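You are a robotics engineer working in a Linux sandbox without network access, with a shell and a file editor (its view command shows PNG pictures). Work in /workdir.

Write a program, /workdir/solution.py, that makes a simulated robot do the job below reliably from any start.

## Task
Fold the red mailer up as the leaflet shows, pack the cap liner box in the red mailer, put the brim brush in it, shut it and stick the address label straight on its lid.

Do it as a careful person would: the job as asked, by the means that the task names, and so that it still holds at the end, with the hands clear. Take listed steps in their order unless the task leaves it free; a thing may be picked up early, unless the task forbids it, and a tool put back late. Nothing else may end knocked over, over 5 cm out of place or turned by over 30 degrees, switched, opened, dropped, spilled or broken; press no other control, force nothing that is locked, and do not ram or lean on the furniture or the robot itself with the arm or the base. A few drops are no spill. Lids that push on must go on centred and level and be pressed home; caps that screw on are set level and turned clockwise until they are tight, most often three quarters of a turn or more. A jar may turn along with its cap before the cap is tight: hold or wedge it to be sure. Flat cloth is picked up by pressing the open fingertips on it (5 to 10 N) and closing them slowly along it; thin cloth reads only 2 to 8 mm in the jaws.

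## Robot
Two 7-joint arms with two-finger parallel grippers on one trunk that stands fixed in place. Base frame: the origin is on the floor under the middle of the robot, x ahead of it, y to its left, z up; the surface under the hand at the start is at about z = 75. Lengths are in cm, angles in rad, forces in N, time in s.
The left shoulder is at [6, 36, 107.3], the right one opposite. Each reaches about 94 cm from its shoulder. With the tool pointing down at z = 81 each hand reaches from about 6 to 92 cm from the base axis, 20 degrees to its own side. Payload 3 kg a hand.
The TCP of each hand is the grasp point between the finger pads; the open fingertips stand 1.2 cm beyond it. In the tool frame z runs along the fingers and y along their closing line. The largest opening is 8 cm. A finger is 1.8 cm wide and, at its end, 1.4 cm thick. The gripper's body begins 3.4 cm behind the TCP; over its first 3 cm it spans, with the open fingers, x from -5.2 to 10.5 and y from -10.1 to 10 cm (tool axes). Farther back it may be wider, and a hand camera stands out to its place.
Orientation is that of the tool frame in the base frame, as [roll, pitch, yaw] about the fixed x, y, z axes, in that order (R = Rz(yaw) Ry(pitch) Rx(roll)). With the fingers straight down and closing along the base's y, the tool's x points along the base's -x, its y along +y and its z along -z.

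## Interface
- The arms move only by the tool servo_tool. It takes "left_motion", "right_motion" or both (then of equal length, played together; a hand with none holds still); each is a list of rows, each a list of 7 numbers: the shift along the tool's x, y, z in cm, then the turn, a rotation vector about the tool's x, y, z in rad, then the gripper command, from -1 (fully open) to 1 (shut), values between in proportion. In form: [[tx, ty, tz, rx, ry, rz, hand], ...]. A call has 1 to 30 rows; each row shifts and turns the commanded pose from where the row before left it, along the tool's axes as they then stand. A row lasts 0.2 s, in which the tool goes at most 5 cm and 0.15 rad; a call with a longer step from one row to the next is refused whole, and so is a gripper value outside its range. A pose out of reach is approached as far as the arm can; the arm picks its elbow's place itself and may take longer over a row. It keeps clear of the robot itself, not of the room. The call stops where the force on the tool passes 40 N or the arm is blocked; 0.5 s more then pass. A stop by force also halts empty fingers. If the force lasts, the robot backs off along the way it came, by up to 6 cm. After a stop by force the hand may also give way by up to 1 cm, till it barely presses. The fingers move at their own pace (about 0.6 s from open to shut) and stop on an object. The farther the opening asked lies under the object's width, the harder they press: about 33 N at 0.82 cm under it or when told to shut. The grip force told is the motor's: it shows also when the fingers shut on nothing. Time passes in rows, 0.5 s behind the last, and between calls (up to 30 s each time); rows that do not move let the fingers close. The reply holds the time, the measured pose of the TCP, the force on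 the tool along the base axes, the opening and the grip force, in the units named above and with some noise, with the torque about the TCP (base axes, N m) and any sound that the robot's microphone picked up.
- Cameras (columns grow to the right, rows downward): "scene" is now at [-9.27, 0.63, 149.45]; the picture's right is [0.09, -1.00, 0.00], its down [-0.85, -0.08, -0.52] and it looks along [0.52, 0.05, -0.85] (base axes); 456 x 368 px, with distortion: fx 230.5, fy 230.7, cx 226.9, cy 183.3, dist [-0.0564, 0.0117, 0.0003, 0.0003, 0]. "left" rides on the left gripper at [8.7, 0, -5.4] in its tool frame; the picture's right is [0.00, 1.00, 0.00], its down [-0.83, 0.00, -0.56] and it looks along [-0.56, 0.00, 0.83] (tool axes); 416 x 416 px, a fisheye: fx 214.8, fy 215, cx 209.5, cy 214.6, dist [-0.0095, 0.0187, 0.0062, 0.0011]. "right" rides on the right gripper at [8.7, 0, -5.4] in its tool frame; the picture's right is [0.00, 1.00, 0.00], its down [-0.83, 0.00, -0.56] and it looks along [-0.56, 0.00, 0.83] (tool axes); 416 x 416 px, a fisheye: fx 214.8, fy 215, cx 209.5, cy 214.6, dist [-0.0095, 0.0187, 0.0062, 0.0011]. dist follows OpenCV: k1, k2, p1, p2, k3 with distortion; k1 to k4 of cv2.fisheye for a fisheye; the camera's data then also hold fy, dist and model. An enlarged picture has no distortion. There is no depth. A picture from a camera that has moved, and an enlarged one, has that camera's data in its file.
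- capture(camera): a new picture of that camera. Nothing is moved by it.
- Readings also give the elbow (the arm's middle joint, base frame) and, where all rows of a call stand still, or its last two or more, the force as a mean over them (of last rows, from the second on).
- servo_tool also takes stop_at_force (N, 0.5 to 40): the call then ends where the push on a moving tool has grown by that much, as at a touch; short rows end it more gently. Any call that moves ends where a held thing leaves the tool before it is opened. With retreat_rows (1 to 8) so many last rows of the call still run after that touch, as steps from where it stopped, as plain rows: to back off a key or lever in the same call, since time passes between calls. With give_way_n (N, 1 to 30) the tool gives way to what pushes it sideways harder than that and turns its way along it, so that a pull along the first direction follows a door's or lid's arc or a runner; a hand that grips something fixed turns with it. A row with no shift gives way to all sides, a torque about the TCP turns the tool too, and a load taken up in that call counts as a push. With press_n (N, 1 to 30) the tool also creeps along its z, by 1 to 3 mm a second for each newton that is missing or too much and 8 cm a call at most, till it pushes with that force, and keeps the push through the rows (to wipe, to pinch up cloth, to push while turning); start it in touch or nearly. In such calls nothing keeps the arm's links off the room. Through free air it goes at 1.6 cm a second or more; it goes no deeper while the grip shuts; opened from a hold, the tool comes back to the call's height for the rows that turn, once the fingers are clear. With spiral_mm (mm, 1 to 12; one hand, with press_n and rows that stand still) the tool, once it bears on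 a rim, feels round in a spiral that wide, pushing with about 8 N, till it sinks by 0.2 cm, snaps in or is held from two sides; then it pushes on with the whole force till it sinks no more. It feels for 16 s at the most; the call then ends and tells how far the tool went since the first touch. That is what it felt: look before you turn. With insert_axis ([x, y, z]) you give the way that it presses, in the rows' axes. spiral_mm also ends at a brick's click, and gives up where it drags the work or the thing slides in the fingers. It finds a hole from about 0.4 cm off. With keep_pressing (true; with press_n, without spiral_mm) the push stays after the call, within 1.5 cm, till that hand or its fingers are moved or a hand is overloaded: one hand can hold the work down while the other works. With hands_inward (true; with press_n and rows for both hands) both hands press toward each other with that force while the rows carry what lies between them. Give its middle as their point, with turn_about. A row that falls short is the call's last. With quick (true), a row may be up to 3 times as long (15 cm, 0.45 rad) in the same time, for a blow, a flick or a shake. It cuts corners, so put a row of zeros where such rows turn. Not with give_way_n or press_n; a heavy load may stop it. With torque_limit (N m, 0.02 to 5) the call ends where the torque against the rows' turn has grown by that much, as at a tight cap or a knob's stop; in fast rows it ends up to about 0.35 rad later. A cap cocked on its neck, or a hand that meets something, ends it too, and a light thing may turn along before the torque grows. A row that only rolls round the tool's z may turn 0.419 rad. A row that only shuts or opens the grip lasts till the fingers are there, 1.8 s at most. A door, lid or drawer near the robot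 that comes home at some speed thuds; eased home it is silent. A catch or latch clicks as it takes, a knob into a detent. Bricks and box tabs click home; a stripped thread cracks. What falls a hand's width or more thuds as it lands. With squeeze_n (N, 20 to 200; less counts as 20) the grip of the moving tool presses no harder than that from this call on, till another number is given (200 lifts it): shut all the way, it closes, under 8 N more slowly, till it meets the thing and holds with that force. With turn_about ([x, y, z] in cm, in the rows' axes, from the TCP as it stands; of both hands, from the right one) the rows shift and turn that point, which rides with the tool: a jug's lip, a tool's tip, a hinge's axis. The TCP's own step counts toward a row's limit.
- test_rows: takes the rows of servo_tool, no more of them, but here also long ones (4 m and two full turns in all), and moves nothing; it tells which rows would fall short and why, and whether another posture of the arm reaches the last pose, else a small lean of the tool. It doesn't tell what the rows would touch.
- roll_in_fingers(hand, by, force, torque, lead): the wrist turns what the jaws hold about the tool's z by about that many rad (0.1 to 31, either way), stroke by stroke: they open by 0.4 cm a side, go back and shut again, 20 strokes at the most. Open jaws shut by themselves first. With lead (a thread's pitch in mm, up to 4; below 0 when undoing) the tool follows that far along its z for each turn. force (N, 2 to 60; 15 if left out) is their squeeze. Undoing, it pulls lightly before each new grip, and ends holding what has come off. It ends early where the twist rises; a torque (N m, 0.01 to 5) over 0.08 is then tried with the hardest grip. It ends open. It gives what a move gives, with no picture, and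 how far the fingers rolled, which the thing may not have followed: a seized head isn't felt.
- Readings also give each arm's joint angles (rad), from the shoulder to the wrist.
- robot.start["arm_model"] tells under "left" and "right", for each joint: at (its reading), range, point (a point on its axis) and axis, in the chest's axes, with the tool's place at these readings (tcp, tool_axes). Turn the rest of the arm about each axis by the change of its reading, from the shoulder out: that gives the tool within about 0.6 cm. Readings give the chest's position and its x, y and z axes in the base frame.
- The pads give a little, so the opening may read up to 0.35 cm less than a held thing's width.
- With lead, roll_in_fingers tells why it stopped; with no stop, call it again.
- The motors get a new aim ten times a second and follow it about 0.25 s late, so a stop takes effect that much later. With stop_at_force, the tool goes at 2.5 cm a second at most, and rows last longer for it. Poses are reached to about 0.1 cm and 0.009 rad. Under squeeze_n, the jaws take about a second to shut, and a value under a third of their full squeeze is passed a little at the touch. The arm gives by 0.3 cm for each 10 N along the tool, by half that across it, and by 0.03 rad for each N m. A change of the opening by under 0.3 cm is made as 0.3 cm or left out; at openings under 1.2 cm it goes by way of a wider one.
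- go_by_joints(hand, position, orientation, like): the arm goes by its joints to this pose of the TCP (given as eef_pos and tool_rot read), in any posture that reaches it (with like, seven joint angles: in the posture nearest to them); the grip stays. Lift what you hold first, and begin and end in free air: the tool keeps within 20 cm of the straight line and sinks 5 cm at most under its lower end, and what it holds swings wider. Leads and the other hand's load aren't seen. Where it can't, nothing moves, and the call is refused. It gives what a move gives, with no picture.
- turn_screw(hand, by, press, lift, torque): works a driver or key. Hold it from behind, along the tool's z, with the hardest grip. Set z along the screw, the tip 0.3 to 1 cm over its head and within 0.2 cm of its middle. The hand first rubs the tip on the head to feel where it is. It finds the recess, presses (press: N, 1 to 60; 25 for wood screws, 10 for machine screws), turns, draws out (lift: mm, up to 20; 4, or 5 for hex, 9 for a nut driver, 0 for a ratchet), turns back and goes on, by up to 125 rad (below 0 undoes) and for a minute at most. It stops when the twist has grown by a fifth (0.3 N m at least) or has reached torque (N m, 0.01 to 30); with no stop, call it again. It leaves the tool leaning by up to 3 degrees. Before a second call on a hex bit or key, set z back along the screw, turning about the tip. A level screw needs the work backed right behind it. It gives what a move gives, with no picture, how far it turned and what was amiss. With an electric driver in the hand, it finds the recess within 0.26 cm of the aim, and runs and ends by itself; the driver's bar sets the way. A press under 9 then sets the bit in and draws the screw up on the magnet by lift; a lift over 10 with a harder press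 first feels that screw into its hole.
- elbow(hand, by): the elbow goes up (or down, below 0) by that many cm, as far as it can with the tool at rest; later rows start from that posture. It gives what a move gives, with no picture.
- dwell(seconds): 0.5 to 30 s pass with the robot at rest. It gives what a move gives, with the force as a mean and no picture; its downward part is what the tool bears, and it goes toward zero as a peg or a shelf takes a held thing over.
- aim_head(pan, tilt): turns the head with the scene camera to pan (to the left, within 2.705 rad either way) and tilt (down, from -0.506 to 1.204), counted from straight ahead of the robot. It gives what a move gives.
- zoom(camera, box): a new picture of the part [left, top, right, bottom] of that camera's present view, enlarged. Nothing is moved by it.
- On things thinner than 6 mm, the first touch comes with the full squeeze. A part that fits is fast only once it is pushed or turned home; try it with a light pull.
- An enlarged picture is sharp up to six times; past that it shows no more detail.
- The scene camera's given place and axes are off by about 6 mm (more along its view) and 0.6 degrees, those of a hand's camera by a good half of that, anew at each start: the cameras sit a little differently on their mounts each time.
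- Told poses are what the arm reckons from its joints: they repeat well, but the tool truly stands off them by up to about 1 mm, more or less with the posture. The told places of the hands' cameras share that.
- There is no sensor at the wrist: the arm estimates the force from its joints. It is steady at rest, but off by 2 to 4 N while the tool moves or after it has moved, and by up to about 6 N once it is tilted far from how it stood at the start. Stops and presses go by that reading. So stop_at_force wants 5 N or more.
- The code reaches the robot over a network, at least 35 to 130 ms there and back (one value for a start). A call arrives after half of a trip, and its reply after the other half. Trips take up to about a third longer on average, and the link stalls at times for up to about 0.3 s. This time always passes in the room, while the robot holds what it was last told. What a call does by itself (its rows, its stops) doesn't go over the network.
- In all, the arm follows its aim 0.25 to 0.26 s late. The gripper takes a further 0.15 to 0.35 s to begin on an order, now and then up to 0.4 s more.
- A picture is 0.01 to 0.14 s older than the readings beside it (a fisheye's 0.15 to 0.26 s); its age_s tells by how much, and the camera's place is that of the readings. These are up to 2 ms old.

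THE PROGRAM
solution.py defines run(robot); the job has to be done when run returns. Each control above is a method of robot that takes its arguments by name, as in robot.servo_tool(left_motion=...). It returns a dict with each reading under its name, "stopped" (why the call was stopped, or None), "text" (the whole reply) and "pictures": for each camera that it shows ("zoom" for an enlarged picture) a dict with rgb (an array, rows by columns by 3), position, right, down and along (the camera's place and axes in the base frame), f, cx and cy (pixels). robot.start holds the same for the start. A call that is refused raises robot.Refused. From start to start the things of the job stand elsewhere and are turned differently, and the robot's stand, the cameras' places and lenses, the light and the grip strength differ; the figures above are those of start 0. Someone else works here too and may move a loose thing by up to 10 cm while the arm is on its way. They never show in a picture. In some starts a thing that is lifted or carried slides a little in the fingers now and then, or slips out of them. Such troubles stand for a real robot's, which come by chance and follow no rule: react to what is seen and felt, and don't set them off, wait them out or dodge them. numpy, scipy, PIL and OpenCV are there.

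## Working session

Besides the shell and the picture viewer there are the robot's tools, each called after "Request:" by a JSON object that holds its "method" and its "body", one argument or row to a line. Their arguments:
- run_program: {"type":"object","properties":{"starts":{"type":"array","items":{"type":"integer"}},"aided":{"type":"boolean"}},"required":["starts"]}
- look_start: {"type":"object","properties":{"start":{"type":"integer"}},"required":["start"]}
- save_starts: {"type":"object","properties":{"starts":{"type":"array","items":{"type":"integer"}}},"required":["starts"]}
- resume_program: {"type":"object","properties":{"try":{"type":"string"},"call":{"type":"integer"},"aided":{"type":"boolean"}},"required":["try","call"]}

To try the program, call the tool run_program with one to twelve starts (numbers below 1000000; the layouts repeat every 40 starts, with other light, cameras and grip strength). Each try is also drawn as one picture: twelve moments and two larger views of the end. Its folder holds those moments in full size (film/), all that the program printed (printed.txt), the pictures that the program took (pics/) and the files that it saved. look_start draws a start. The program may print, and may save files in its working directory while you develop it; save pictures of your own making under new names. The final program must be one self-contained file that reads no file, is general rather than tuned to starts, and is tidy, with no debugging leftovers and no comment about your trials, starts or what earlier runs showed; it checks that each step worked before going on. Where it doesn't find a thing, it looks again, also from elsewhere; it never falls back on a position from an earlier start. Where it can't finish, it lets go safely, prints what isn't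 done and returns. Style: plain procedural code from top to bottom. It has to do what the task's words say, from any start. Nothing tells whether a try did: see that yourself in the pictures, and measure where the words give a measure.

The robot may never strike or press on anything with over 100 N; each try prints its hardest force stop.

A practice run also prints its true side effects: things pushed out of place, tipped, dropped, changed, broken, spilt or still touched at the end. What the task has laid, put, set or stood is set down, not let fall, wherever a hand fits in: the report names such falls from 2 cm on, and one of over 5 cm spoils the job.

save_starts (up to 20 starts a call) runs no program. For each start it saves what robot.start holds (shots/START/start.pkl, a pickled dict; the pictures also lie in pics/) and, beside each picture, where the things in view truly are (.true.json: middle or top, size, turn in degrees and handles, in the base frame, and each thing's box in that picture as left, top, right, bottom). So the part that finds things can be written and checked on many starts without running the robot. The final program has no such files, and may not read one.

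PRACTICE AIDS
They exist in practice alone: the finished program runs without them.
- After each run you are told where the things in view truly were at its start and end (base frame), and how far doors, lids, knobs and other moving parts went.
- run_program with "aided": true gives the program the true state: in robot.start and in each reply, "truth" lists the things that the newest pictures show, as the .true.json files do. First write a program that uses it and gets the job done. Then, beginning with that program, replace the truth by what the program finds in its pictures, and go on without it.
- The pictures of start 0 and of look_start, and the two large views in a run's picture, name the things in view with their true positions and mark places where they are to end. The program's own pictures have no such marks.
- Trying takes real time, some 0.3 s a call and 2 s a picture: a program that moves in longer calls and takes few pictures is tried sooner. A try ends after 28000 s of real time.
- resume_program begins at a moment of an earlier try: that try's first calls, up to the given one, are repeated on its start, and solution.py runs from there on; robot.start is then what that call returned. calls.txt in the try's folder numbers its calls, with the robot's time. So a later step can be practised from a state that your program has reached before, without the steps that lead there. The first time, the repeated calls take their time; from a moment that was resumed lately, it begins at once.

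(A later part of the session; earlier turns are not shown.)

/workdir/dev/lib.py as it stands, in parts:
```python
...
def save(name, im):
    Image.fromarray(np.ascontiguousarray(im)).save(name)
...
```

```bash
cd /workdir; cat src/d_pack.py
```

```text
# ---------------------------------------------------------------- packing

def hand_points(opening):
    """Points on the outside of a gripper and its camera, in the tool's frame."""
    points = [(x, y, z) for x in (-2.2, 0, 2.2) for y in np.linspace(-10.2, 10.2, 11) for z in (-3.5, -6, -9)]
    points += [(x, y, z) for x in (7.4, 9.4, 11.4) for y in (-2.1, 2.1) for z in (-4.6, -8.2)]
    points += [(-5.2, y, z) for y in (-1.6, 1.6) for z in (-5, -8.5)]
    points += [(x, s * (opening / 2 + y), z) for x in (-0.9, 0.9) for s in (-1, 1) for y, z in ((0, 1.2), (1.4, 1.2), (2.6, -2.4))]
    return np.array(points)


def room(T, opening, blocks):
    """How near a hand that comes in along its fingers to T gets to any (frame, size) block."""
    points = np.vstack([apply(drawn_back(T, d), hand_points(opening)) for d in (0, 1, 2, 3.5, 5)])
    nearest = np.inf
    for frame, size in blocks:
        outside = np.abs(apply(np.linalg.inv(frame), points)) - np.array(size) / 2
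        nearest = min(nearest, np.where(outside.max(1) > 0, np.linalg.norm(outside.clip(0), axis=1), outside.max(1)).min())
    return nearest


def plan_pick(name):
    """Finds a thing and the grasp that keeps best clear of the others.

    Returns the hand, its pose, its place along the thing and its clearance.
    """
    view = seek(name)
    if name == "liner":
        find("brush", view, 12)
    _, width, height = S["size"][name]
    end, slant = (3.8, 21) if name == "liner" else (0, 0)
    blocks = [(raised(S["brush"], -S["size"]["brush"][2] / 2), S["size"]["brush"])] if name == "liner" else []
    blocks += [(S["feeder"] @ pose([0, 4.0, -3.75]), (12, 11.8, 7.5)), (S["feeder"] @ pose([0, -1.5, -0.3]), (10.5, 0.9, 0.6)),
               (S["feeder"], LABEL[0]), (S["mailer"] @ pose([0, 0, 3.2]), (17, 10.2, 6.4))]
    plans = []
    for hand in HANDS:
        for flip in (0, 180):
            foot = S[name] @ pose([0, 0, -height], spin([0, 0, 1], flip))
            natural = foot[:2, 0] @ unit([-1, -SIGN[hand]])
            for tilt in (0, -5, 5, -10, 10):
                lowest = (width / 2 + 2.35) * abs(sind(tilt)) + 0.9 * sind(slant)
                along, closing = np.array([[-sind(slant), 0, -cosd(slant)], [0, -1, 0]]) @ spin([1, 0, 0], tilt).T
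                T = tool([end, -0.05 * tilt, max(0.25 + lowest, 0.7 if name == "liner" else 0.35)], along, closing, foot)
                wrist = drawn_back(T, 20)[:2, 3]
                over = apply(S["mailer"], [SIGN[hand] * end, -2, 0])[:2]
                reach = max(np.linalg.norm(place - SHOULDER[hand]) for place in (wrist, over))
                clear = room(T, width + 2, blocks)
                score = min(clear, 1.2) - 0.02 * abs(tilt) - 0.02 * reach - 0.5 * max(reach - 77, 0) - 10 * max(-0.1 - natural, 0)
                plans.append((score, hand, T, end, clear))
    say("plan", name, [(round(float(p[0]), 2), p[1], round(float(p[4]), 2)) for p in sorted(plans, key=lambda plan: -plan[0])[:2]])  #dev
    return max(plans, key=lambda plan: plan[0])[1:]


def drag(name, hand, ahead):
    """Slides a thing under the fingertips till it lies that far ahead of the label on the feeder."""
    top = pose(S[name][:3, 3], S["feeder"][:3, :3])
    distance = ahead + apply(np.linalg.inv(S["feeder"]), top[:3, 3])[1]
    tips = [0, 0.85 + 0.7 * np.sign(distance), 0.3]
    T = max((tool(tips, [0, sind(20), -cosd(20)], [s, 0, 0], top) for s in (-1, 1)), key=lambda T: T[:2, 0] @ [-1, -SIGN[hand]])
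    go(OTHER[hand], (aside(OTHER[hand]), 8))
    travel(hand, drawn_back(T, 10), 3.5, 0)
    go(hand, drawn_back(T, 1), step=2)
    bear_down(hand, T, 8)
    go(hand, pose(-distance * top[:3, 1]) @ aim(hand), step=0.5)
    lift_off(hand, 10)


def pick(name, hand, T):
    """Takes a thing across its width, after a last look at it."""
    width = S["size"][name][1]
    go(OTHER[hand], (aside(OTHER[hand]), 8))
    travel(hand, drawn_back(T, 12), width + 2, 0)
    for distance in (12, 4):
        go(hand, drawn_back(T, distance), step=3)
        wait(0.5)
        check(still_there(name, hand_view(hand), if_unseen=distance < 5) or S["attempt"] > 2, f"the {name} has been moved")
    go(hand, T, step=1.2, stop_at_force=12, retries=0)
    go(hand, (raised(T, -0.1), width + 0.8), raised(T, -0.25))
    jaws(hand, 0, 6, squeeze_n=20)
    log("gripped", [hand])  #dev
    check(abs(S["width"][hand] - width) < 1.0, f"the {name} is not in the fingers")
    S["load"] = dict(name=name, hand=hand, way_back=[drawn_back(T, 11), T], opening=width + 2)


def place(name, hand, end):
    """Carries what the hand holds around the lid and over the mailer, wherever that is by then, and sets it down inside."""
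    def at(distance):
        s = SIGN[hand]
        return drawn_back(tool([s * end, 0.35, 3.8 if name == "liner" else 2.45], [0, sind(7), -cosd(7)], [0, -s, 0]), distance)

    go(hand, drawn_back(aim(hand), 3), drawn_back(aim(hand), 11), step=2)
    x, y, _ = apply(np.linalg.inv(S["mailer"]), aim(hand)[:3, 3])
    if y > 0:
        travel(hand, shifted(at(9), [np.copysign(21, x) - SIGN[hand] * end, 0, 0]), 0, 0)
    for _ in range(3):
        check(np.linalg.norm(at(0)[:2, 3] - SHOULDER[hand]) < 80, "the mailer is out of reach")
        travel(hand, at(9), 0, 0)
        before = S["mailer"]
        look()
        check_load()
        if not moved_from(before, S["mailer"], 1.0, 5):
            break
    go(hand, at(8), at(1.2), step=1)
    S[name], S["load"] = S["mailer"], None
    with suppress(Setback):
        go(hand, at(0), step=0.4, stop_at_force=9, retries=0)
    log("down", [hand])  #dev
    jaws(hand, S["size"][name][1] + 0.6, 4, squeeze_n=200)
    go(hand, at(9), step=1.5)


def packed(name, hand):
    """Looks into the mailer for the liner box, or for the brush, whose dark bristles or yellow back show on it."""
    view = overlook(hand, S["mailer"][:3, 3], 24)
    T, score = max((match([view], lie, RED, raised(S["mailer"], CARD + 1.7), 3, 180) for lie in LIES["liner"]), key=lambda fit: fit[1])
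    spots = apply(T, [(x, y, 0) for x in np.linspace(-4.8, 4.8, 25) for y in np.linspace(-1.9, 1.9, 11)])
    top, around = sample(view["rgb"], project(view, spots)), view["rgb"][view["red"] + view["blind"] == 0]
    dark = np.mean(top[:, 2] < 0.55 * np.percentile(top[:, 2], 92))
    blueness = np.divide(*(np.median(colours[:, 2] / (colours[:, 0] + 1e-3)) for colours in (top, around)))
    say("  packed?", name, round(score, 2), dark.round(2), round(float(blueness), 2))  #dev
    return score > 0.6 if name == "liner" else dark > 0.36 or blueness < 0.67


def pack(name):
    bring(spot("erect"), 4, 15)
    if on_board(S[name]) or not packed(name, "left"):
        hand, T, end, clearance = plan_pick(name)
        if clearance < 0.1 and on_board(S[name]):
            drag(name, hand, 11.3 if name == "liner" else 16)
            hand, T, end, _ = plan_pick(name)
        pick(name, hand, T)
        place(name, hand, end)
        check(packed(name, hand), f"the {name} is not in the mailer")
    park(*HANDS)
    look()


# ---------------------------------------------------------------- the label

def nipping(frame, y, z, pitch=32):
    """Fingertips at (0, y, z) of frame, pointing along its y and down, one above the other."""
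    return tool([0, y, z], [0, cosd(pitch), -sind(pitch)], [0, -sind(pitch), -cosd(pitch)], frame)


def facing_robot(T, height):
    """Straight down over the place of T, the camera toward the robot."""
    return tool([*T[:2, 3], TABLE + height], DOWN, [0, 1, 0], np.eye(4))


def take_label(pitch=50):
    """Lifts the end that stands out from the feeder, pinches it and peels the label off."""
    def under(angle, opening):
        end = nipping(S["feeder"], -1.95 - 2.3 * cosd(angle), 2.3 * sind(angle), pitch)
        return end @ pose([0, -opening / 2, 1.36]), opening

    from_above = seek("label")
    before, above = S["feeder"], nipping(S["feeder"], -6, 11, pitch)
    go("right", (risen("right", 24), 4), facing_robot(above, 22))
    go_in_posture("right", above, ELBOW_OUT)
    go("right", above, nipping(S["feeder"], -4.5, 4, pitch))
    wait(0.5)
    check(find_label([from_above, hand_view("right")], 1.5, 0) and not moved_from(before, S["feeder"], 0.7, 4),
          "the feeder has been moved")
    go("right", nipping(S["feeder"], -4.5, -0.3, pitch), under(-10, 4), step=1)
    go("right", *[under(a, np.interp(a, [0, pitch], [4, 1.2])) for a in np.linspace(0, pitch, 5)], step=0.5)
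    go("right", (under(pitch, 0)[0], 0), (under(pitch, 0)[0], 0))
    log("nipped", ["right"])  #dev
    go("right", *[nipping(S["feeder"], y, z, pitch) for y, z in ((-2.4, 1.4), (-2.2, 2.5), (-1.9, 4), (-1.9, 6))], step=0.6)
    go("right", nipping(S["feeder"], -4, 14, pitch), step=2)
    log("peeled", ["right"])  #dev
    wait(0.5)
    check(not find_label([hand_view("right"), scene_view(before[:3, 3], 14)], 1.5, 0), "the label has stayed on the feeder")
    S["load"] = dict(name="label", hand="right", way_back=[facing_robot(above, 22), above, nipping(before, -2.4, 1.4, pitch)], opening=1.2)


def label_place():
    return S["mailer"] @ pose([2.7, 0, 6.4])


def dab(x, y, z):
    """The left hand's shut fingers, leaning away from the right hand, with their lowest edge at a point."""
    out = unit([-1, 1, 0])
    return tool([x, y, z + 0.41 + 0.035 * (y - 3)], -out * sind(28) - [0, 0, cosd(28)], [out[1], -out[0], 0])


def lay_label():
    """Rolls the label onto the lid from its far end, pins it and lets go."""
    def laid(length):
        free = 7 - length
        slope = 32 + 5 * free / 7
        return nipping(label_place(), 4.25 - length - free * cosd(slope), free * sind(slope))

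    for _ in range(3):
        move({"right": [raised(laid(0), 7)], "left": [parked("left")]}, step=3)
        before = S["mailer"]
        look()
        if not moved_from(before, S["mailer"], 1.0, 5):
            break
    go("right", raised(laid(0), 1), step=2)
    travel("left", drawn_back(dab(0, 3, 7.4), 8), 8, 2)
    go("right", *map(laid, (0, 1.5, 3, 4.5)), step=0.4)
    S["load"] = None
    go("left", (drawn_back(dab(2.2, 3, 7.4), 3), 0), dab(2.2, 3, 7.4), step=2)
    go("left", dab(2.2, 3, 6.0), step=0.3)
    log("pin")  #dev
    held = aim("right")
    go("right", (shifted(held, [0, 0.3, 0.5]), 1.2))
    go("right", shifted(held, [0, -3.5, 0.5]), step=0.4)
    go("right", shifted(held, [8, -6, 8]))


def press_label():
    travel("left", dab(2.7, 3.6, 7.2), 0, 0)
    for y in (3.6, 2.2, 0.8, -0.6, -2, -3.2):
        go("left", raised(aim("left"), 1.2), dab(2.7, y, 7.2), dab(2.7, y, 6.4), dab(2.7, y, 6.0), step=1)
    lift_off("left", 6)
    park(*HANDS)


def label_on_lid():
    """Where the label lies relative to its place on the lid, or None."""
    views = look()
    T, score = match(views, LABEL, RED, raised(label_place(), 0.2), 4, 20)
    found("label", score, T)  #dev
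    return np.linalg.inv(label_place()) @ T if score > 0.25 else None


def apply_label():
    if not loaded("right") and label_on_lid() is None:
        take_label()
    if loaded("right"):
        lay_label()
    press_label()
    error = label_on_lid()
    check(error is not None, "the label is not on the lid")
    if abs(yaw_of(error)) > 6 or abs(error[1, 3]) > 1.2:
        raise Unfinished("the label has gone on askew")


# ---------------------------------------------------------------- the job

def free_hand(hand, keep_label):
    """Lets go and draws the hand out along its fingers. What it carries goes back first."""
    S["aim"][hand] = S["at"][hand]
    opening = min(S["width"][hand] + 1.5, 8)
    if loaded(hand) and not (keep_label and S["load"]["name"] == "label"):
        load, S["load"] = S["load"], None
        if S["width"][hand] > 1 or load["name"] == "label":
            go(hand, drawn_back(aim(hand), 6), step=2)
            travel(hand, load["way_back"][0], 0, 5)
            go(hand, *load["way_back"][1:], step=1.2)
            opening = load["opening"]
        else:
            S[load["name"]] = level(*aim(hand)[:2, 3], 0)
    jaws(hand, opening, 3, squeeze_n=200)
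    go(hand, drawn_back(aim(hand), 7), step=1.5)


def clear_hands(keep_label):
    """Frees both hands, lifts them and unwinds the arms."""
    for action in (lambda hand: free_hand(hand, keep_label), lambda hand: go(hand, risen(hand, 30))):
        for hand in sorted(HANDS, key=lambda hand: S["opening"][hand] == 0):
            try:
                action(hand)
            except (Setback, S["robot"].Refused) as trouble:
                print(f"The {hand} hand is held up: {trouble}.")
    for hand in HANDS:
        T = aside(hand) if hand == "left" else within_reach(hand, tool([55, -30, TABLE + 32], DOWN, [0, 1, 0], np.eye(4)))
        go_in_posture(hand, facing_robot(T, 34), ELBOW_UP)


UPRIGHT = (76, 104)
STEPS = [  # what is to be done, how, and the range of angles in which it leaves hinges
    ("stand the front and back walls upright", crease_walls, {"front": UPRIGHT, "back": UPRIGHT}),
    ("fold the right ears in", prepare_right, {"right front ear": (60, 110), "right back ear": (60, 110), "right outer": (12, 100)}),
    ("roll the left wall over its ears", erect_left, {"left outer": (82, 100), "left inner": (60, 120)}),
    ("roll the right wall over its ears", erect_right, {"right outer": (82, 100), "right inner": (60, 120), "right wing": UPRIGHT}),
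    ("fold the lid's wings in", fold_left_wing, {"left wing": UPRIGHT}),
    ("crease the tuck flap", bend_lid_back, {"lid": (-80, -35), "tuck": (35, 80)}),
    ("pack the cap liner box", lambda: pack("liner"), {}),
    ("put the brim brush in", lambda: pack("brush"), {}),
    ("shut the mailer", shut_lid, {"lid": (77, 105)}),
    ("stick the label on", apply_label, {}),
]


def carry_out(what, step, result):
    """Does a step and checks it; after a setback, clears the hands, looks afresh and tries again."""
    for attempt in range(5):
        S["attempt"] = attempt
        try:
            if attempt or any(S["wound"].values()):
                clear_hands(keep_label=True)
                if attempt:
                    find_mailer()
                park(*HANDS)
                look()
            say("==", what, attempt, S["last"]["time"])  #dev
            if not (result and folded(result)):
                step()
            check(folded(result), "the card has not stayed as it was folded")
            return
        except (Setback, S["robot"].Refused) as trouble:
            print(f"Setback in trying to {what}: {trouble}.")
            setback(trouble)  #dev
    raise Unfinished("too many setbacks")


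def run(robot):
    S.update(robot=robot, at={}, force={}, width={}, elbow={}, wound={}, clicks=0, load=None, tipped=False,
             correction=dict.fromkeys((*HANDS, "scene"), np.eye(4)))
    read(robot.start)
    S.update(aim=dict(S["at"]), opening=dict(S["width"]))
    remaining = list(STEPS)
    try:
        survey()
        while remaining:
            carry_out(*remaining[0])
            remaining.pop(0)
        print("The mailer is folded, packed, shut and labelled.")
    except (Setback, Unfinished, robot.Refused) as trouble:
        clear_hands(keep_label=False)
        print(f"Stopped: {trouble}. Not done: {'; '.join(step[0] for step in remaining)}.")
        setback(trouble)  #dev
```

```bash
cd /workdir; ls runs/099_start204/pics/*.png | tail -12; tail -22 runs/099_start204/calls.txt | cut -c1-200
```

```text
runs/099_start204/pics/354_right.png
runs/099_start204/pics/360_left.png
runs/099_start204/pics/363_left.png
runs/099_start204/pics/374_left.png
runs/099_start204/pics/375_right.png
runs/099_start204/pics/376_zoom.png
runs/099_start204/pics/380_left.png
runs/099_start204/pics/381_right.png
runs/099_start204/pics/382_zoom.png
runs/099_start204/pics/386_right.png
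runs/099_start204/pics/390_right.png
runs/099_start204/pics/395_right.png
337 554.8 s capture
338 554.9 s zoom
339 556.9 s servo_tool
340 558.5 s servo_tool
341 559.6 s dwell
342 559.7 s capture
343 568.5 s servo_tool
344 570.3 s servo_tool
345 571.4 s dwell
346 571.5 s capture
347 590.7 s servo_tool
348 592.8 s servo_tool
349 593.9 s dwell
350 594.0 s capture
351 613.2 s servo_tool
352 614.8 s servo_tool
353 616.0 s servo_tool
354 617.6 s servo_tool
355 618.4 s servo_tool
356 619.1 s servo_tool
357 622.0 s go_by_joints
358 624.6 s go_by_joints
```

```bash
cd /workdir; ls runs/099_start204/pics/*.png | sort -t/ -k4 -n | tail -22 | xargs -n1 basename | tr '\n' ' '; python -c "
from PIL import Image
import glob
fs=sorted(glob.glob('runs/099_start204/pics/*.png'))
fs=[f for f in fs if 'zoom' not in f][-12:]
print(fs)
W=Image.new('RGB',(416*4,416*3))
for i,f in enumerate(fs): W.paste(Image.open(f).resize((416,416)),((i%4)*416,(i//4)*416))
W.save('m.png')"
```

```text
321_zoom.png 325_left.png 326_right.png 327_zoom.png 335_left.png 336_right.png 337_zoom.png 348_left.png 349_right.png 350_zoom.png 354_right.png 360_left.png 363_left.png 374_left.png 375_right.png 376_zoom.png 380_left.png 381_right.png 382_zoom.png 386_right.png 390_right.png 395_right.png ['runs/099_start204/pics/348_left.png', 'runs/099_start204/pics/349_right.png', 'runs/099_start204/pics/354_right.png', 'runs/099_start204/pics/360_left.png', 'runs/099_start204/pics/363_left.png', 'runs/099_start204/pics/374_left.png', 'runs/099_start204/pics/375_right.png', 'runs/099_start204/pics/380_left.png', 'runs/099_start204/pics/381_right.png', 'runs/099_start204/pics/386_right.png', 'runs/099_start204/pics/390_right.png', 'runs/099_start204/pics/395_right.png']
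```

View /workdir/m.png

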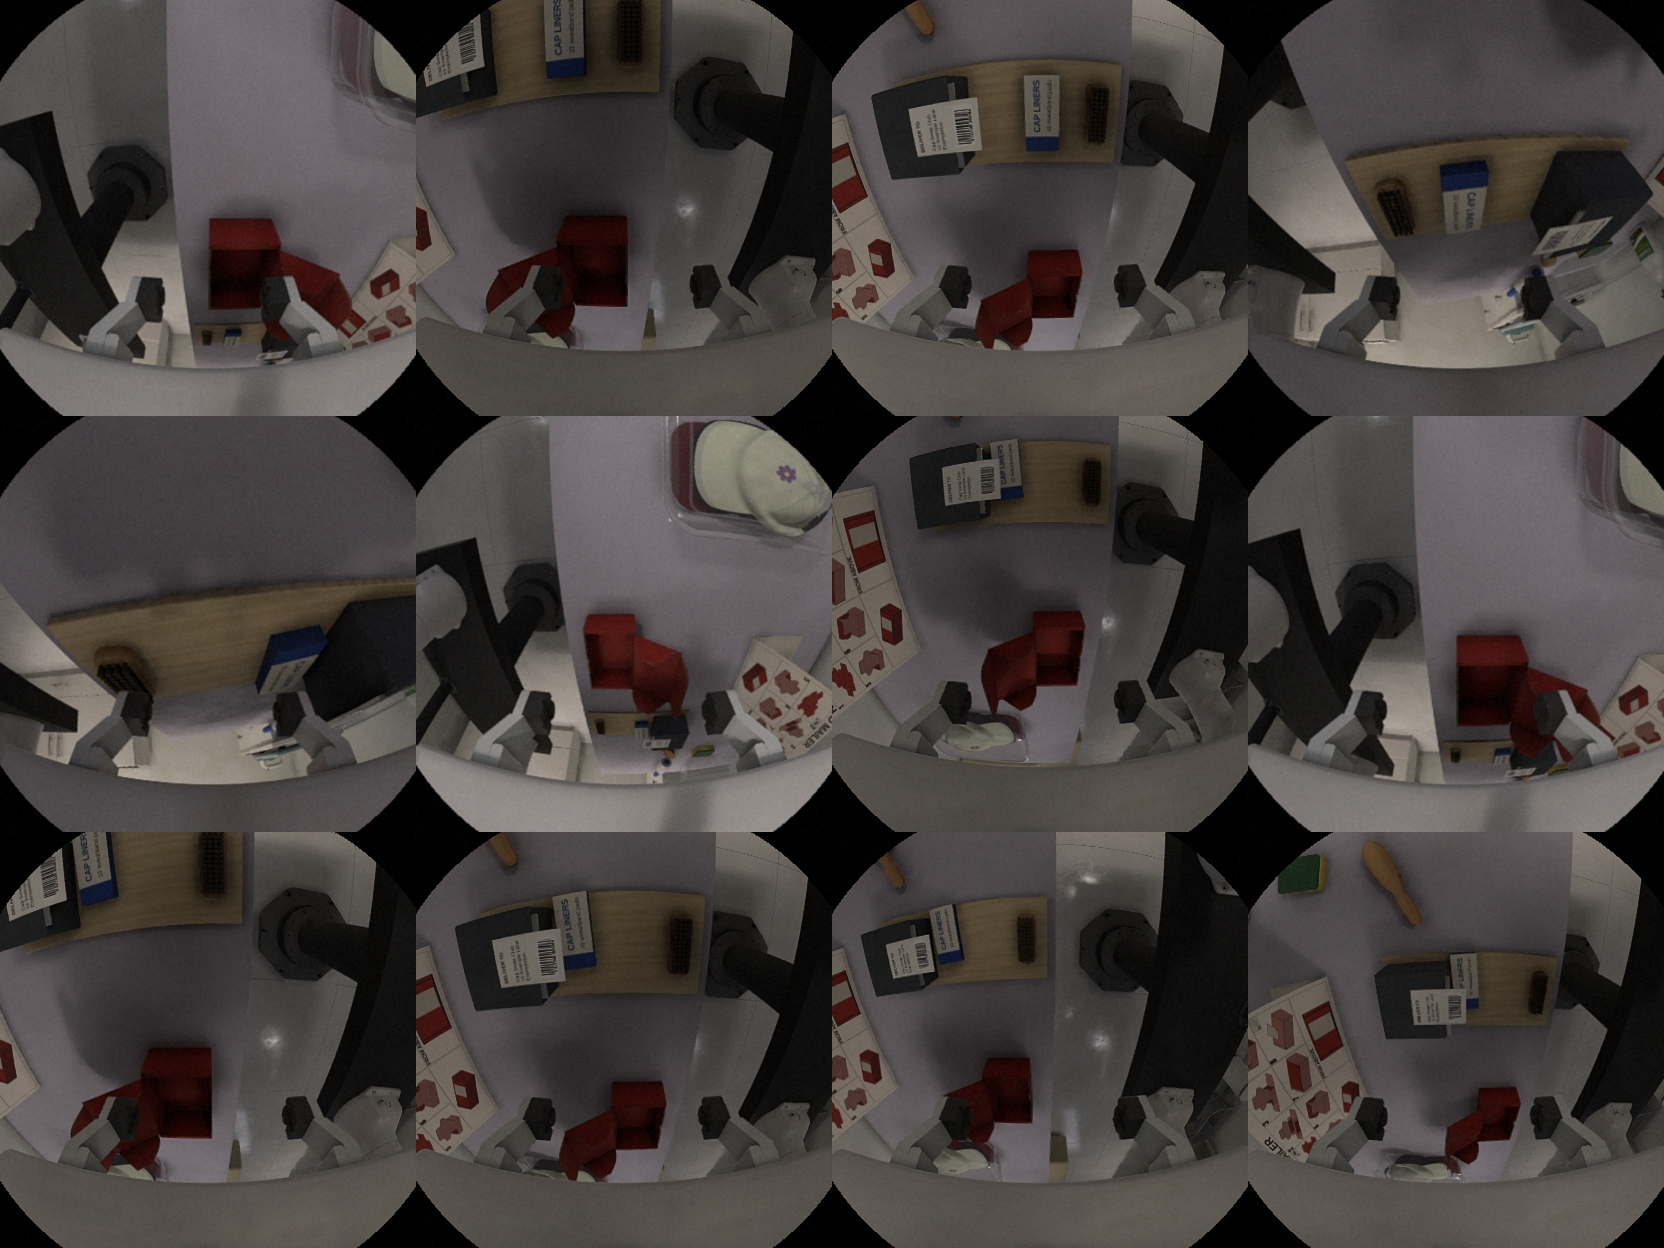

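```bash
cd /workdir; cat src/b_see.py; cat runs/099_start204/pics/386_right.json; cat dev/rp.py
```

```text
# ---------------------------------------------------------------- cameras

def project(view, points):
    """The pixels at which a view shows points of the base frame."""
    local = (points - view["frame"][:3, 3]) @ view["frame"][:3, :3]
    if view["fisheye"] is None:
        scale = 1 / np.maximum(local[..., 2], 1)
    else:
        radial = np.hypot(local[..., 0], local[..., 1]) + 1e-9
        angle = np.minimum(np.arctan2(radial, local[..., 2]), 1.6)
        scale = angle * np.polyval([*view["fisheye"][::-1], 1], angle ** 2) / radial
    return local[..., :2] * scale[..., None] * view["focal"] + view["centre"]


def sample(image, pixels, outside=0):
    flat = pixels.reshape(-1, 2).astype(np.float32)
    padded = np.resize(flat, (len(flat) // 1000 + 1, 1000, 2))
    values = cv2.remap(image, padded, None, cv2.INTER_LINEAR, borderValue=(outside,) * 3)
    return values.reshape(-1, *image.shape[2:])[:len(flat)].reshape(pixels.shape[:-1] + image.shape[2:])


def robot_balls(hand, own_camera):
    """Centres and radii of balls that cover an arm, or just the fingers for its own camera."""
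    half = S["width"][hand] / 2
    balls = [(0, s * (half + y), z, r) for s in (-1, 1) for y, z, r in
             ((0.7, 0.6, 1.2), (0.8, -0.6, 1.3), (1.4, -1.6, 1.5), (1.6, -3, 1.6))]
    if not own_camera:
        balls += [(0, y, z, 3.2) for y in np.linspace(-8, 8, 7) for z in (-5.8, -9)]
        balls += [(9.4, 0, -6.5, 3.4), (5, 0, -8, 3), (-3.5, 0, -7, 3), (0, 0, -14, 6.5), (0, 0, -19.5, 8)]
    balls = np.array(balls)
    centres, radii = apply(S["at"][hand], balls[:, :3]), balls[:, 3]
    if not own_camera:
        wrist, elbow = apply(S["at"][hand], [0, 0, -25]), S["elbow"][hand]
        links = [np.linspace(wrist, elbow, 10), np.linspace(elbow, [*SHOULDER[hand], 107], 7)]
        centres, radii = np.vstack([centres, *links]), np.r_[radii, [9.5] * 17]
    return centres, radii


def prepare(camera, picture):
    """A view: a picture with its corrected camera, its red parts and the parts that the robot hides."""
    frame = pose(picture["position"], np.column_stack([picture[k] for k in ("right", "down", "along")]))
    rgb = cv2.GaussianBlur(picture["rgb"].astype(np.float32), (0, 0), 0.7)
    view = dict(camera=camera, frame=frame @ S["correction"][camera], rgb=rgb, fisheye=picture.get("dist") if camera in HANDS else None,
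                focal=np.array([picture["f"], picture.get("fy", picture["f"])]), centre=np.array([picture["cx"], picture["cy"]]))
    r, g, b = cv2.split(cv2.GaussianBlur(rgb, (0, 0), 0.7))
    view["red"] = np.float32(r > 0.92 * (g + b) + 3)
    view["redness"] = rgb[..., 0] - 1.25 * rgb[..., 1]
    blind = np.zeros(rgb.shape[:2], np.float32)
    if camera in HANDS:
        rows, columns = np.indices(blind.shape)
        blind[(np.hypot(columns - picture["cx"], rows - picture["cy"]) > 1.08 * picture["f"])
              | (rows > picture["cy"] + 0.6 * picture["f"])] = 1
    for hand in HANDS:
        centres, radii = robot_balls(hand, hand == camera)
        local = apply(np.linalg.inv(view["frame"]), centres)
        reach = local[:, 2] if camera == "scene" else np.linalg.norm(local, axis=1)
        for pixel, radius, distance in zip(project(view, centres)[local[:, 2] > 2], radii[local[:, 2] > 2], reach[local[:, 2] > 2]):
            cv2.circle(blind, tuple(map(int, pixel)), int(1.05 * picture["f"] * radius / distance), 1, -1)
    view["blind"] = blind
    return view


# ---------------------------------------------------------------- the mailer's shape

def oblong(x0, x1, y0, y1):
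    return [(x0, y0), (x1, y0), (x1, y1), (x0, y1)]


def blank_panels():
    """name: (parent, a point on its hinge, the hinge's direction, outline), all in the flat blank."""
    tuck = [(6.8, 20.46), (6.8, 24.3), (6.2, 25.6), (4.8, 26.1)]
    panels = {
        "base": (None, (0, 0), (1, 0), oblong(-8.32, 8.32, -4.9, 4.9)),
        "front": ("base", (0, -4.9), (-1, 0), oblong(-8.15, 8.15, -11, -4.9)),
        "back": ("base", (0, 4.9), (1, 0), oblong(-8.15, 8.15, 4.9, 11)),
        "lid": ("back", (0, 11), (1, 0), oblong(-7.35, 7.35, 11, 20.46)),
        "tuck": ("lid", (0, 20.46), (1, 0), tuck + [(-x, y) for x, y in tuck[::-1]]),
    }
    ear = [(8, 5.25), (12.2, 5.25), (12.55, 5.6), (12.55, 9.3), (10.1, 10.75), (8, 10.85)]
    wing = [(7.2, 11.3), (8.6, 11.75), (10.1, 12.8), (11.4, 14), (12.5, 15.4), (12.5, 18.1), (7.2, 19.9)]
    for side, s in SIGN.items():
        for name, parent, outline in (
                ("front ear", "front", [(x, -y) for x, y in ear]), ("back ear", "back", ear), ("wing", "lid", wing),
                ("outer", "base", oblong(8.32, 14.43, -5.07, 5.07)), ("top", side + " outer", oblong(14.43, 15.1, -4.65, 4.65)),
                ("inner", side + " top", [(15.1, -4.62), (21.1, -4.35), (21.1, 4.35), (15.1, 4.62)])):
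            panels[f"{side} {name}"] = (parent, (s * outline[0][0], 0), (0, -s), [(s * x, y) for x, y in outline])
    return panels


def rim(outline):
    """Points along an outline, anticlockwise, and its direction at each of them."""
    corners = np.array(outline, float)
    if cv2.contourArea(np.float32(corners), True) < 0:
        corners = corners[::-1]
    points, directions = [], []
    for a, b in zip(corners, np.roll(corners, -1, 0)):
        count = int(np.linalg.norm(b - a) / 0.6) + 1
        points += [(*(a + (b - a) * k / count), 0) for k in range(count)]
        directions += [(*unit(b - a), 0)] * count
    return np.array(points), np.array(directions)


PANELS = blank_panels()
HINGES = list(PANELS)[1:]
RIMS = {name: rim(panel[3]) for name, panel in PANELS.items()}
CARD = 0.3


def tipping(angle):
    """Turns the base up about the hinge of the back wall."""
    return pose([0, 4.9, CARD / 2], spin([1, 0, 0], -angle)) @ pose([0, -4.9, -CARD / 2])


def panel_frames(mailer, fold):
    """For each panel, the pose that takes it from the flat blank to where it is."""
    frames = {"base": mailer @ tipping(fold["back"]) if S["tipped"] else mailer}
    for name in HINGES:
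        parent, point, axis, _ = PANELS[name]
        turn, point = cv2.Rodrigues(np.radians(fold[name]) * np.array([*axis, 0.0]))[0], np.array([*point, CARD / 2])
        frames[name] = frames[parent] @ pose(point - turn @ point, turn)
    return frames


def faces(view, frames):
    """For each panel, the rim of the face that a view sees, and which face that is (1: the inner one)."""
    for name, T in frames.items():
        side = 1 if (view["frame"][:3, 3] - T[:3, 3]) @ T[:3, 2] > CARD / 2 else -1
        yield name, apply(T, RIMS[name][0] + [0, 0, CARD * (side > 0)]), side


def silhouette(view, rims):
    drawn = np.zeros(view["red"].shape, np.uint8)
    pixels = np.int32(16 * project(view, np.vstack(rims)).clip(-2000, 2000))
    for polygon in np.split(pixels, np.cumsum([len(points) for points in rims])[:-1]):
        cv2.fillPoly(drawn, [polygon], 1, shift=4)
    return drawn


# ---------------------------------------------------------------- fitting the shape to the pictures

def unpack(state):
    """The mailer's pose and folds from a vector of x, y, yaw and the hinges' angles."""
    return level(*state[:3]), dict(zip(HINGES, state[3:]))


def mismatch(views, state):
    """The area (cm2, as a mean over the views) where the drawn mailer and the red in the pictures differ."""
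    frames, area = panel_frames(*unpack(state)), 0
    for view in views:
        drawn = silhouette(view, [points for _, points, _ in faces(view, frames)])
        area += (view["stake"] + np.vdot(drawn, view["cost"])) / len(views)
    return area


def search_pose(views, state, reach, turn):
    """The pose within reach (cm) and turn (degrees) at which the mailer covers the red best."""
    inside = []
    for name, T in panel_frames(np.eye(4), unpack(state)[1]).items():
        corners = RIMS[name][0][::max(len(RIMS[name][0]) // 5, 1)]
        inside += [] if name.endswith("top") else list(apply(T, 0.8 * corners + 0.2 * corners.mean(0)))
    steps = np.arange(-reach, reach + 0.1, 1.5)
    places = np.array([(state[0] + x, state[1] + y, TABLE) for x in steps for y in steps])
    reds = [np.where(view["blind"] > 0, np.float32(0.6), view["red"]) for view in views]
    trials = []
    for yaw in state[2] + np.arange(-turn, turn + 1, 8):
        points = places[:, None] + np.array(inside) @ spin([0, 0, 1], yaw).T
        score = sum(sample(red, project(view, points), 0.6).mean(1) for view, red in zip(views, reds))
        trials += [np.r_[places[k, :2], yaw, state[3:]] for k in np.argsort(-score)[:4]]
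    return min(trials, key=lambda trial: mismatch(views, trial))


def misfit(views, state, expected):
    return mismatch(views, state) + 0.04 * np.abs(state - expected)[3:].sum()


def descend(views, state, expected):
    """Changes the pose and the folds one by one for as long as that makes the drawing more like the pictures."""
    sizes = np.array([1.2, 1.2, 5] + [6 if name in ("back", "lid") else 0 if name.endswith("top") else 16 for name in HINGES])
    least = misfit(views, state, expected)
    for scale in (1, 1, 0.5, 0.5, 0.25):
        for k in np.flatnonzero(sizes):
            for step in (scale * sizes[k], -scale * sizes[k]):
                moved = False
                while (lower := misfit(views, trial := state + step * np.eye(len(state))[k], expected)) < least - 0.05:
                    state, least, moved = trial, lower, True
                if moved:
                    break
    return state


def search_folds(views, state, expected):
    """Tries the folds over their whole range, group by group."""
    groups = [(("back", "lid", "tuck"), [(back, lid, tuck) for back in (0, 20, 40, 60, 75, 90)
                                         for lid in (range(-60, 91, 15) if back > 70 else [0]) for tuck in (0, 55, 88)]),
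              (("front",), [(angle,) for angle in range(0, 91, 15)])]
    for side in HANDS:
        groups += [([f"{side} {part}" for part in ("outer", "top", "inner")],
                    [(outer, bend, bend) for outer in range(0, 91, 15) for bend in range(0, 91, 15)])]
        groups += [([f"{side} {part}"], [(angle,) for angle in range(-15, 91, 15)]) for part in ("front ear", "back ear", "wing")]
    for names, choices in groups * 2:
        trials = np.tile(state, (len(choices) + 1, 1))
        trials[1:, [3 + HINGES.index(name) for name in names]] = choices
        state = min(trials, key=lambda trial: misfit(views, trial, expected))
    return state


def outline_points(view, frames, reach):
    """Points on the drawn mailer's outline, their panels, and the way out of the outline in the picture."""
    seen = list(faces(view, frames))
    drawn = silhouette(view, [points for _, points, _ in seen]).astype(np.float32)
    points = np.vstack([points for _, points, _ in seen])
    along = np.vstack([side * RIMS[name][1] @ frames[name][:3, :3].T for name, _, side in seen])
    points = points + 0.2 * np.vstack([RIMS[name][1] @ frames[name][:3, :3].T for name, _, _ in seen])
    owners = np.repeat(np.arange(len(seen)), [len(rim_points) for _, rim_points, _ in seen])
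    pixels = project(view, points)
    tangent = project(view, points + 0.05 * along) - pixels
    length = np.linalg.norm(tangent, axis=1)
    out = tangent[:, ::-1] * [-1, 1] / (length[:, None] + 1e-9)
    keep = (length > 0.05) & (sample(drawn, pixels - 2.5 * out) > 0.9)
    for offset in (1.8, 3.5):
        keep &= sample(drawn, pixels + offset * out) < 0.1
    for offset in (-reach, 0, reach):
        keep &= sample(view["blind"], pixels + offset * out, 1) < 0.5
    return points[keep], owners[keep], pixels[keep], out[keep]


def edge_offsets(view, pixels, out, reach):
    """How far out from each pixel the red ends (NaN where it does not)."""
    offsets = np.arange(-reach - 2, reach + 2.1, 0.5)
    line = pixels[:, None] + offsets[:, None] * out[:, None]
    aside = out[:, None, ::-1] * [-1, 1]
    redness = sum(sample(view["redness"], line + k * aside) for k in (-1, 0, 1)) / 3
    red = sample(view["red"], line)
    fall = redness[:, 3:-5] - redness[:, 5:-3]
    worth = fall * (red[:, :-8] > 0.5) * (red[:, 8:] < 0.5) / (1 + (offsets[4:-4] / reach) ** 2)
    rows, best = np.arange(len(pixels)), worth.argmax(1).clip(1, fall.shape[1] - 2)
    before, peak, after = (fall[rows, best + k] for k in (-1, 0, 1))
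    nudge = (0.25 * (after - before) / np.maximum(2 * peak - before - after, 1e-3)).clip(-0.5, 0.5)
    return np.where(worth[rows, best] > 3, offsets[4:-4][best] + nudge, np.nan)


def carried_by():
    """Row: a panel. Column: a hinge. By how much that hinge turns that panel."""
    moved = np.zeros((len(PANELS), len(HINGES)))
    for row, name in enumerate(PANELS):
        while name != "base":
            moved[row, HINGES.index(name)], name = 1, PANELS[name][0]
    moved[:, HINGES.index("back")] -= S["tipped"]
    return moved


def fit_edges(views, state, expected, calibrate=False):
    """Fits the mailer's outline to the edges of the red. With calibrate, the cameras' mounts are fitted too.

    Returns the state and the share of the outline that was found where it is drawn. A camera
    that is too near to agree with the others costs only a little of that share.
    """
    cameras, count, moved = list(S["correction"]), len(state), carried_by()
    hinge_spread = [1.0 if calibrate else 4 if name.endswith("top") else 10 for name in HINGES]
    mount_spread = [(0.6 if camera == "scene" else 0.35) if calibrate else 0.04 for camera in cameras for _ in range(6)]
    spread = np.r_[3, 3, 10, hinge_spread, mount_spread, [0.4] * len(views)]
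    values = np.r_[state, np.zeros(len(spread) - count)]
    prior = np.r_[state[:3], expected[3:], values[count:]]
    for reach in (12, 12, 8, 8, 5, 3, 3, 3) if calibrate else (7, 5, 4, 3, 3):
        frames = panel_frames(*unpack(values[:count]))
        pivots = np.array([apply(frames[name], [*PANELS[name][1], CARD / 2]) for name in HINGES])
        axes = np.array([frames[name][:3, :2] @ PANELS[name][2] for name in HINGES])
        mounts = [pose(m[:3], cv2.Rodrigues(np.radians(m[3:]))[0]) for m in values[count:count + 18].reshape(3, 6)]
        slopes, misses = [], []
        for k, view in enumerate(views):
            c = cameras.index(view["camera"])
            view = dict(view, frame=view["frame"] @ mounts[c])
            points, owners, pixels, out = outline_points(view, frames, reach)
            pull = np.stack([((project(view, points + 0.01 * axis) - pixels) * out).sum(1) / 0.01 for axis in np.eye(3)], 1)
            slope = np.zeros((len(points), len(values)))
            slope[:, :2], slope[:, 2] = pull[:, :2], np.radians(np.cross(points - frames["base"][:3, 3], pull)[:, 2])
            slope[:, 3:count] = np.radians((np.cross(points[:, None] - pivots, pull[:, None]) * axes).sum(2)) * moved[owners]
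            lever = np.radians(np.cross(points - view["frame"][:3, 3], pull))
            slope[:, count + 6 * c:count + 6 * c + 6] = -np.hstack([pull @ view["frame"][:3, :3], lever @ view["frame"][:3, :3]])
            slope[:, count + 18 + k] = 1
            noise = np.hypot(0.6, 0.1 * np.linalg.norm(pull, axis=1))
            slopes.append(slope / noise[:, None])
            misses.append((edge_offsets(view, pixels, out, reach) - values[count + 18 + k]) / noise)
        slope, miss = np.vstack(slopes), np.concatenate(misses)
        weight = np.nan_to_num(0.3 / (1 + (miss / (reach / 3)) ** 2))
        normal = (slope.T * weight) @ slope + np.diag(spread ** -2.0)
        values += np.linalg.solve(normal, slope.T @ (weight * np.nan_to_num(miss)) + (prior - values) / spread ** 2)
    if calibrate:
        for camera, mount in zip(cameras, mounts):
            S["correction"][camera] = S["correction"][camera] @ mount
    S["fit"] = values[count:], len(miss)  #dev
    hits, points = np.array([((np.abs(each) < 2).sum(), len(each)) for each in misses]).T
    but_one = (hits.sum() - hits) / np.maximum(points.sum() - points, 120)
    return values[:count], max(hits.sum() / max(points.sum(), 120), 0.85 * but_one.max())


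def weigh_pixels(views, state):
    """Notes in each view what a pixel that is wrongly drawn or left out counts for."""
    middle = apply(level(*state[:3]), [0, 3, 4])
    for view in views:
        area = (max(np.linalg.norm(view["frame"][:3, 3] - middle), 12) / view["focal"][0]) ** 2 * (1 - view["blind"])
        view["stake"] = (area * view["red"]).sum()
        view["cost"] = (area * np.where(view["red"] > 0, -1, 0.7)).astype(np.float32)


def best_fit(views, starts, expected):
    fits = [fit_edges(views, start, expected) for start in starts]
    return min(fits, key=lambda fit: misfit(views, fit[0], expected) - 30 * fit[1])


# ---------------------------------------------------------------- looking at the mailer

def hand_view(hand):
    return prepare(hand, S["robot"].capture(camera=hand)["pictures"][hand])


def scene_view(middle, radius):
    """An enlarged view from the head of what lies within radius of middle."""
    whole = S["scene"]
    size = np.array(whole["red"].shape[::-1])
    half = min(whole["focal"][0] * radius / np.linalg.norm(whole["frame"][:3, 3] - middle), size.min() / 2)
    centre = project(whole, np.asarray(middle, float)).clip(half, size - half)
    box = [int(v) for v in (*(centre - half), *(centre + half))]
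    return prepare("scene", S["robot"].zoom(camera="scene", box=box)["pictures"]["zoom"])


def mailer_views():
    wait(0.5)
    return [*map(hand_view, HANDS), scene_view(apply(S["mailer"], [0, 5, 3]), 28)]


def believed():
    return np.r_[S["mailer"][:2, 3], yaw_of(S["mailer"]), [min(S["fold"][name], 93) for name in HINGES]]


def look():
    """Finds the mailer and its folds anew, near where they are thought to be. Returns the views."""
    views, expected = mailer_views(), believed()
    weigh_pixels(views, expected)
    state, share = best_fit(views, [expected, descend(views, expected, expected)], expected)
    if share < 0.85:
        state, share = best_fit(views, [state, search_folds(views, state, expected)], expected)
    if share < 0.78:
        found = search_pose(views, expected, 13.5, 32)
        state, share = best_fit(views, [state, descend(views, found, expected)], expected)
    seen(views, state, share)  #dev
    check(share > 0.65, "the mailer is not seen as it was expected")
    S["mailer"], S["fold"] = unpack(state)
    return views


def folded(ranges):
    return all(low < S["fold"][name] < high for name, (low, high) in ranges.items())


def moved_from(before, now, distance, turn):
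    return gap(before, now)[0] > distance or gap(before, now)[1] > np.radians(turn)


def look_before_touching():
    before = S["mailer"]
    look()
    check(not moved_from(before, S["mailer"], 1.0, 5), "the mailer has been moved")


def view_from_around(number):
    """Takes both hands to one of three pairs of viewpoints about the mailer, and looks."""
    ahead, aside, height, yaw = ((-10, 17, 30, 0), (-3, 20, 22, 45), (0, 22, 26, 90))[number]
    middle = apply(S["mailer"], [0, 3, 0])
    height = max(height, 33 * (S["fold"]["back"] > 20))
    move({hand: [(within_reach(hand, tool(middle + [ahead, -SIGN[hand] * aside, height], DOWN,
                                          spin([0, 0, 1], SIGN[hand] * yaw) @ [0, 1, 0], np.eye(4))), 8)] for hand in HANDS})
    return mailer_views()


def search_mailer(views):
    """The best fit of the mailer in any pose and state, and the share of its outline that was found."""
    expected = believed()
    weigh_pixels(views, expected)
    starts = [expected, search_pose(views, expected, 13.5, 32), search_pose(views, expected, 24, 180)]
    starts = [descend(views, search_folds(views, descend(views, start, expected), expected), expected) for start in starts]
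    state = min(starts, key=lambda start: misfit(views, start, expected) - 8 * cosd(start[2] - expected[2]))
    return fit_edges(views, state, state)


def find_mailer():
    """Searches for the mailer from one pair of viewpoints after another. It may have tipped onto its lid."""
    for number in (2, 1, 0):
        views = view_from_around(number)
        for tipped in (False, True):
            S["tipped"] = tipped
            state, share = search_mailer(views)
            seen(views, state, share)  #dev
            if share > 0.75:
                S["mailer"], S["fold"] = unpack(state)
                return
    raise Unfinished("the mailer cannot be made out")
{"position": [52.6, -15.71, 105.54], "right": [-1.0, 0.0023, -0.0006], "down": [0.0015, 0.8279, 0.561], "along": [0.0018, 0.561, -0.8279], "f": 214.8, "cx": 209.5, "cy": 214.6, "fy": 215.0, "dist": [-0.0095, 0.0187, 0.0062, 0.0011], "model": "fisheye", "age_s": 0.215}"""views from a tape, with the calibration of that run"""
from vt import *
import time
g=load(('a_core.py','b_see.py','b_find.py','c_fold.py','d_pack.py','z_dev.py')); S=g['S']
_t={}
def tape(run):
    if run not in _t:
        T=[]; f=open(glob.glob(f'/workdir/runs/{run}*/tape.pkl')[0],'rb')
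        while 1:
            try: T.append(pickle.load(f))
            except EOFError: break
        _t.clear(); _t[run]=T
    return _t[run]
def upto(run,i):
    g['TRUTH'].clear()
    for n,k,r in tape(run)[:i+1]:
        g['take_truth'](r)
        if 'left_eef_pos' in r: last=r
    S.update(at={},force={},width={},elbow={},wound={},clicks=0); g['read'](last)
def view(run,i):
    upto(run,i); n,k,r=tape(run)[i]; p=dict(list(r['pictures'].values())[0]); p['rgb']=cv2.imdecode(p['rgb'],1)
    return g['prepare'](k['camera'],p)
def calibrate(run):
    S['correction']={c:np.eye(4) for c in('left','right','scene')}
    idx=[i for i,(n,k,r) in enumerate(tape(run)[:16]) if n=='capture' or n=='zoom' and i<7]
    V=[view(run,i) for i in idx]; T=g['true_state'](); g['fit_edges'](V,T,T,True)
def ortho(v,F,half,cell):
    a=np.arange(-half,half,cell); Y,X=np.meshgrid(-a,a,indexing='ij')
    px=g['project'](v,g['apply'](F,np.stack([X,Y,0*X],-1))); im=g['sample'](v['rgb'],px); b=g['sample'](v['blind'],px,1)
    im=(255*(im/255.)**.55).astype(np.uint8); im[b>.5]//=3
    return im
```

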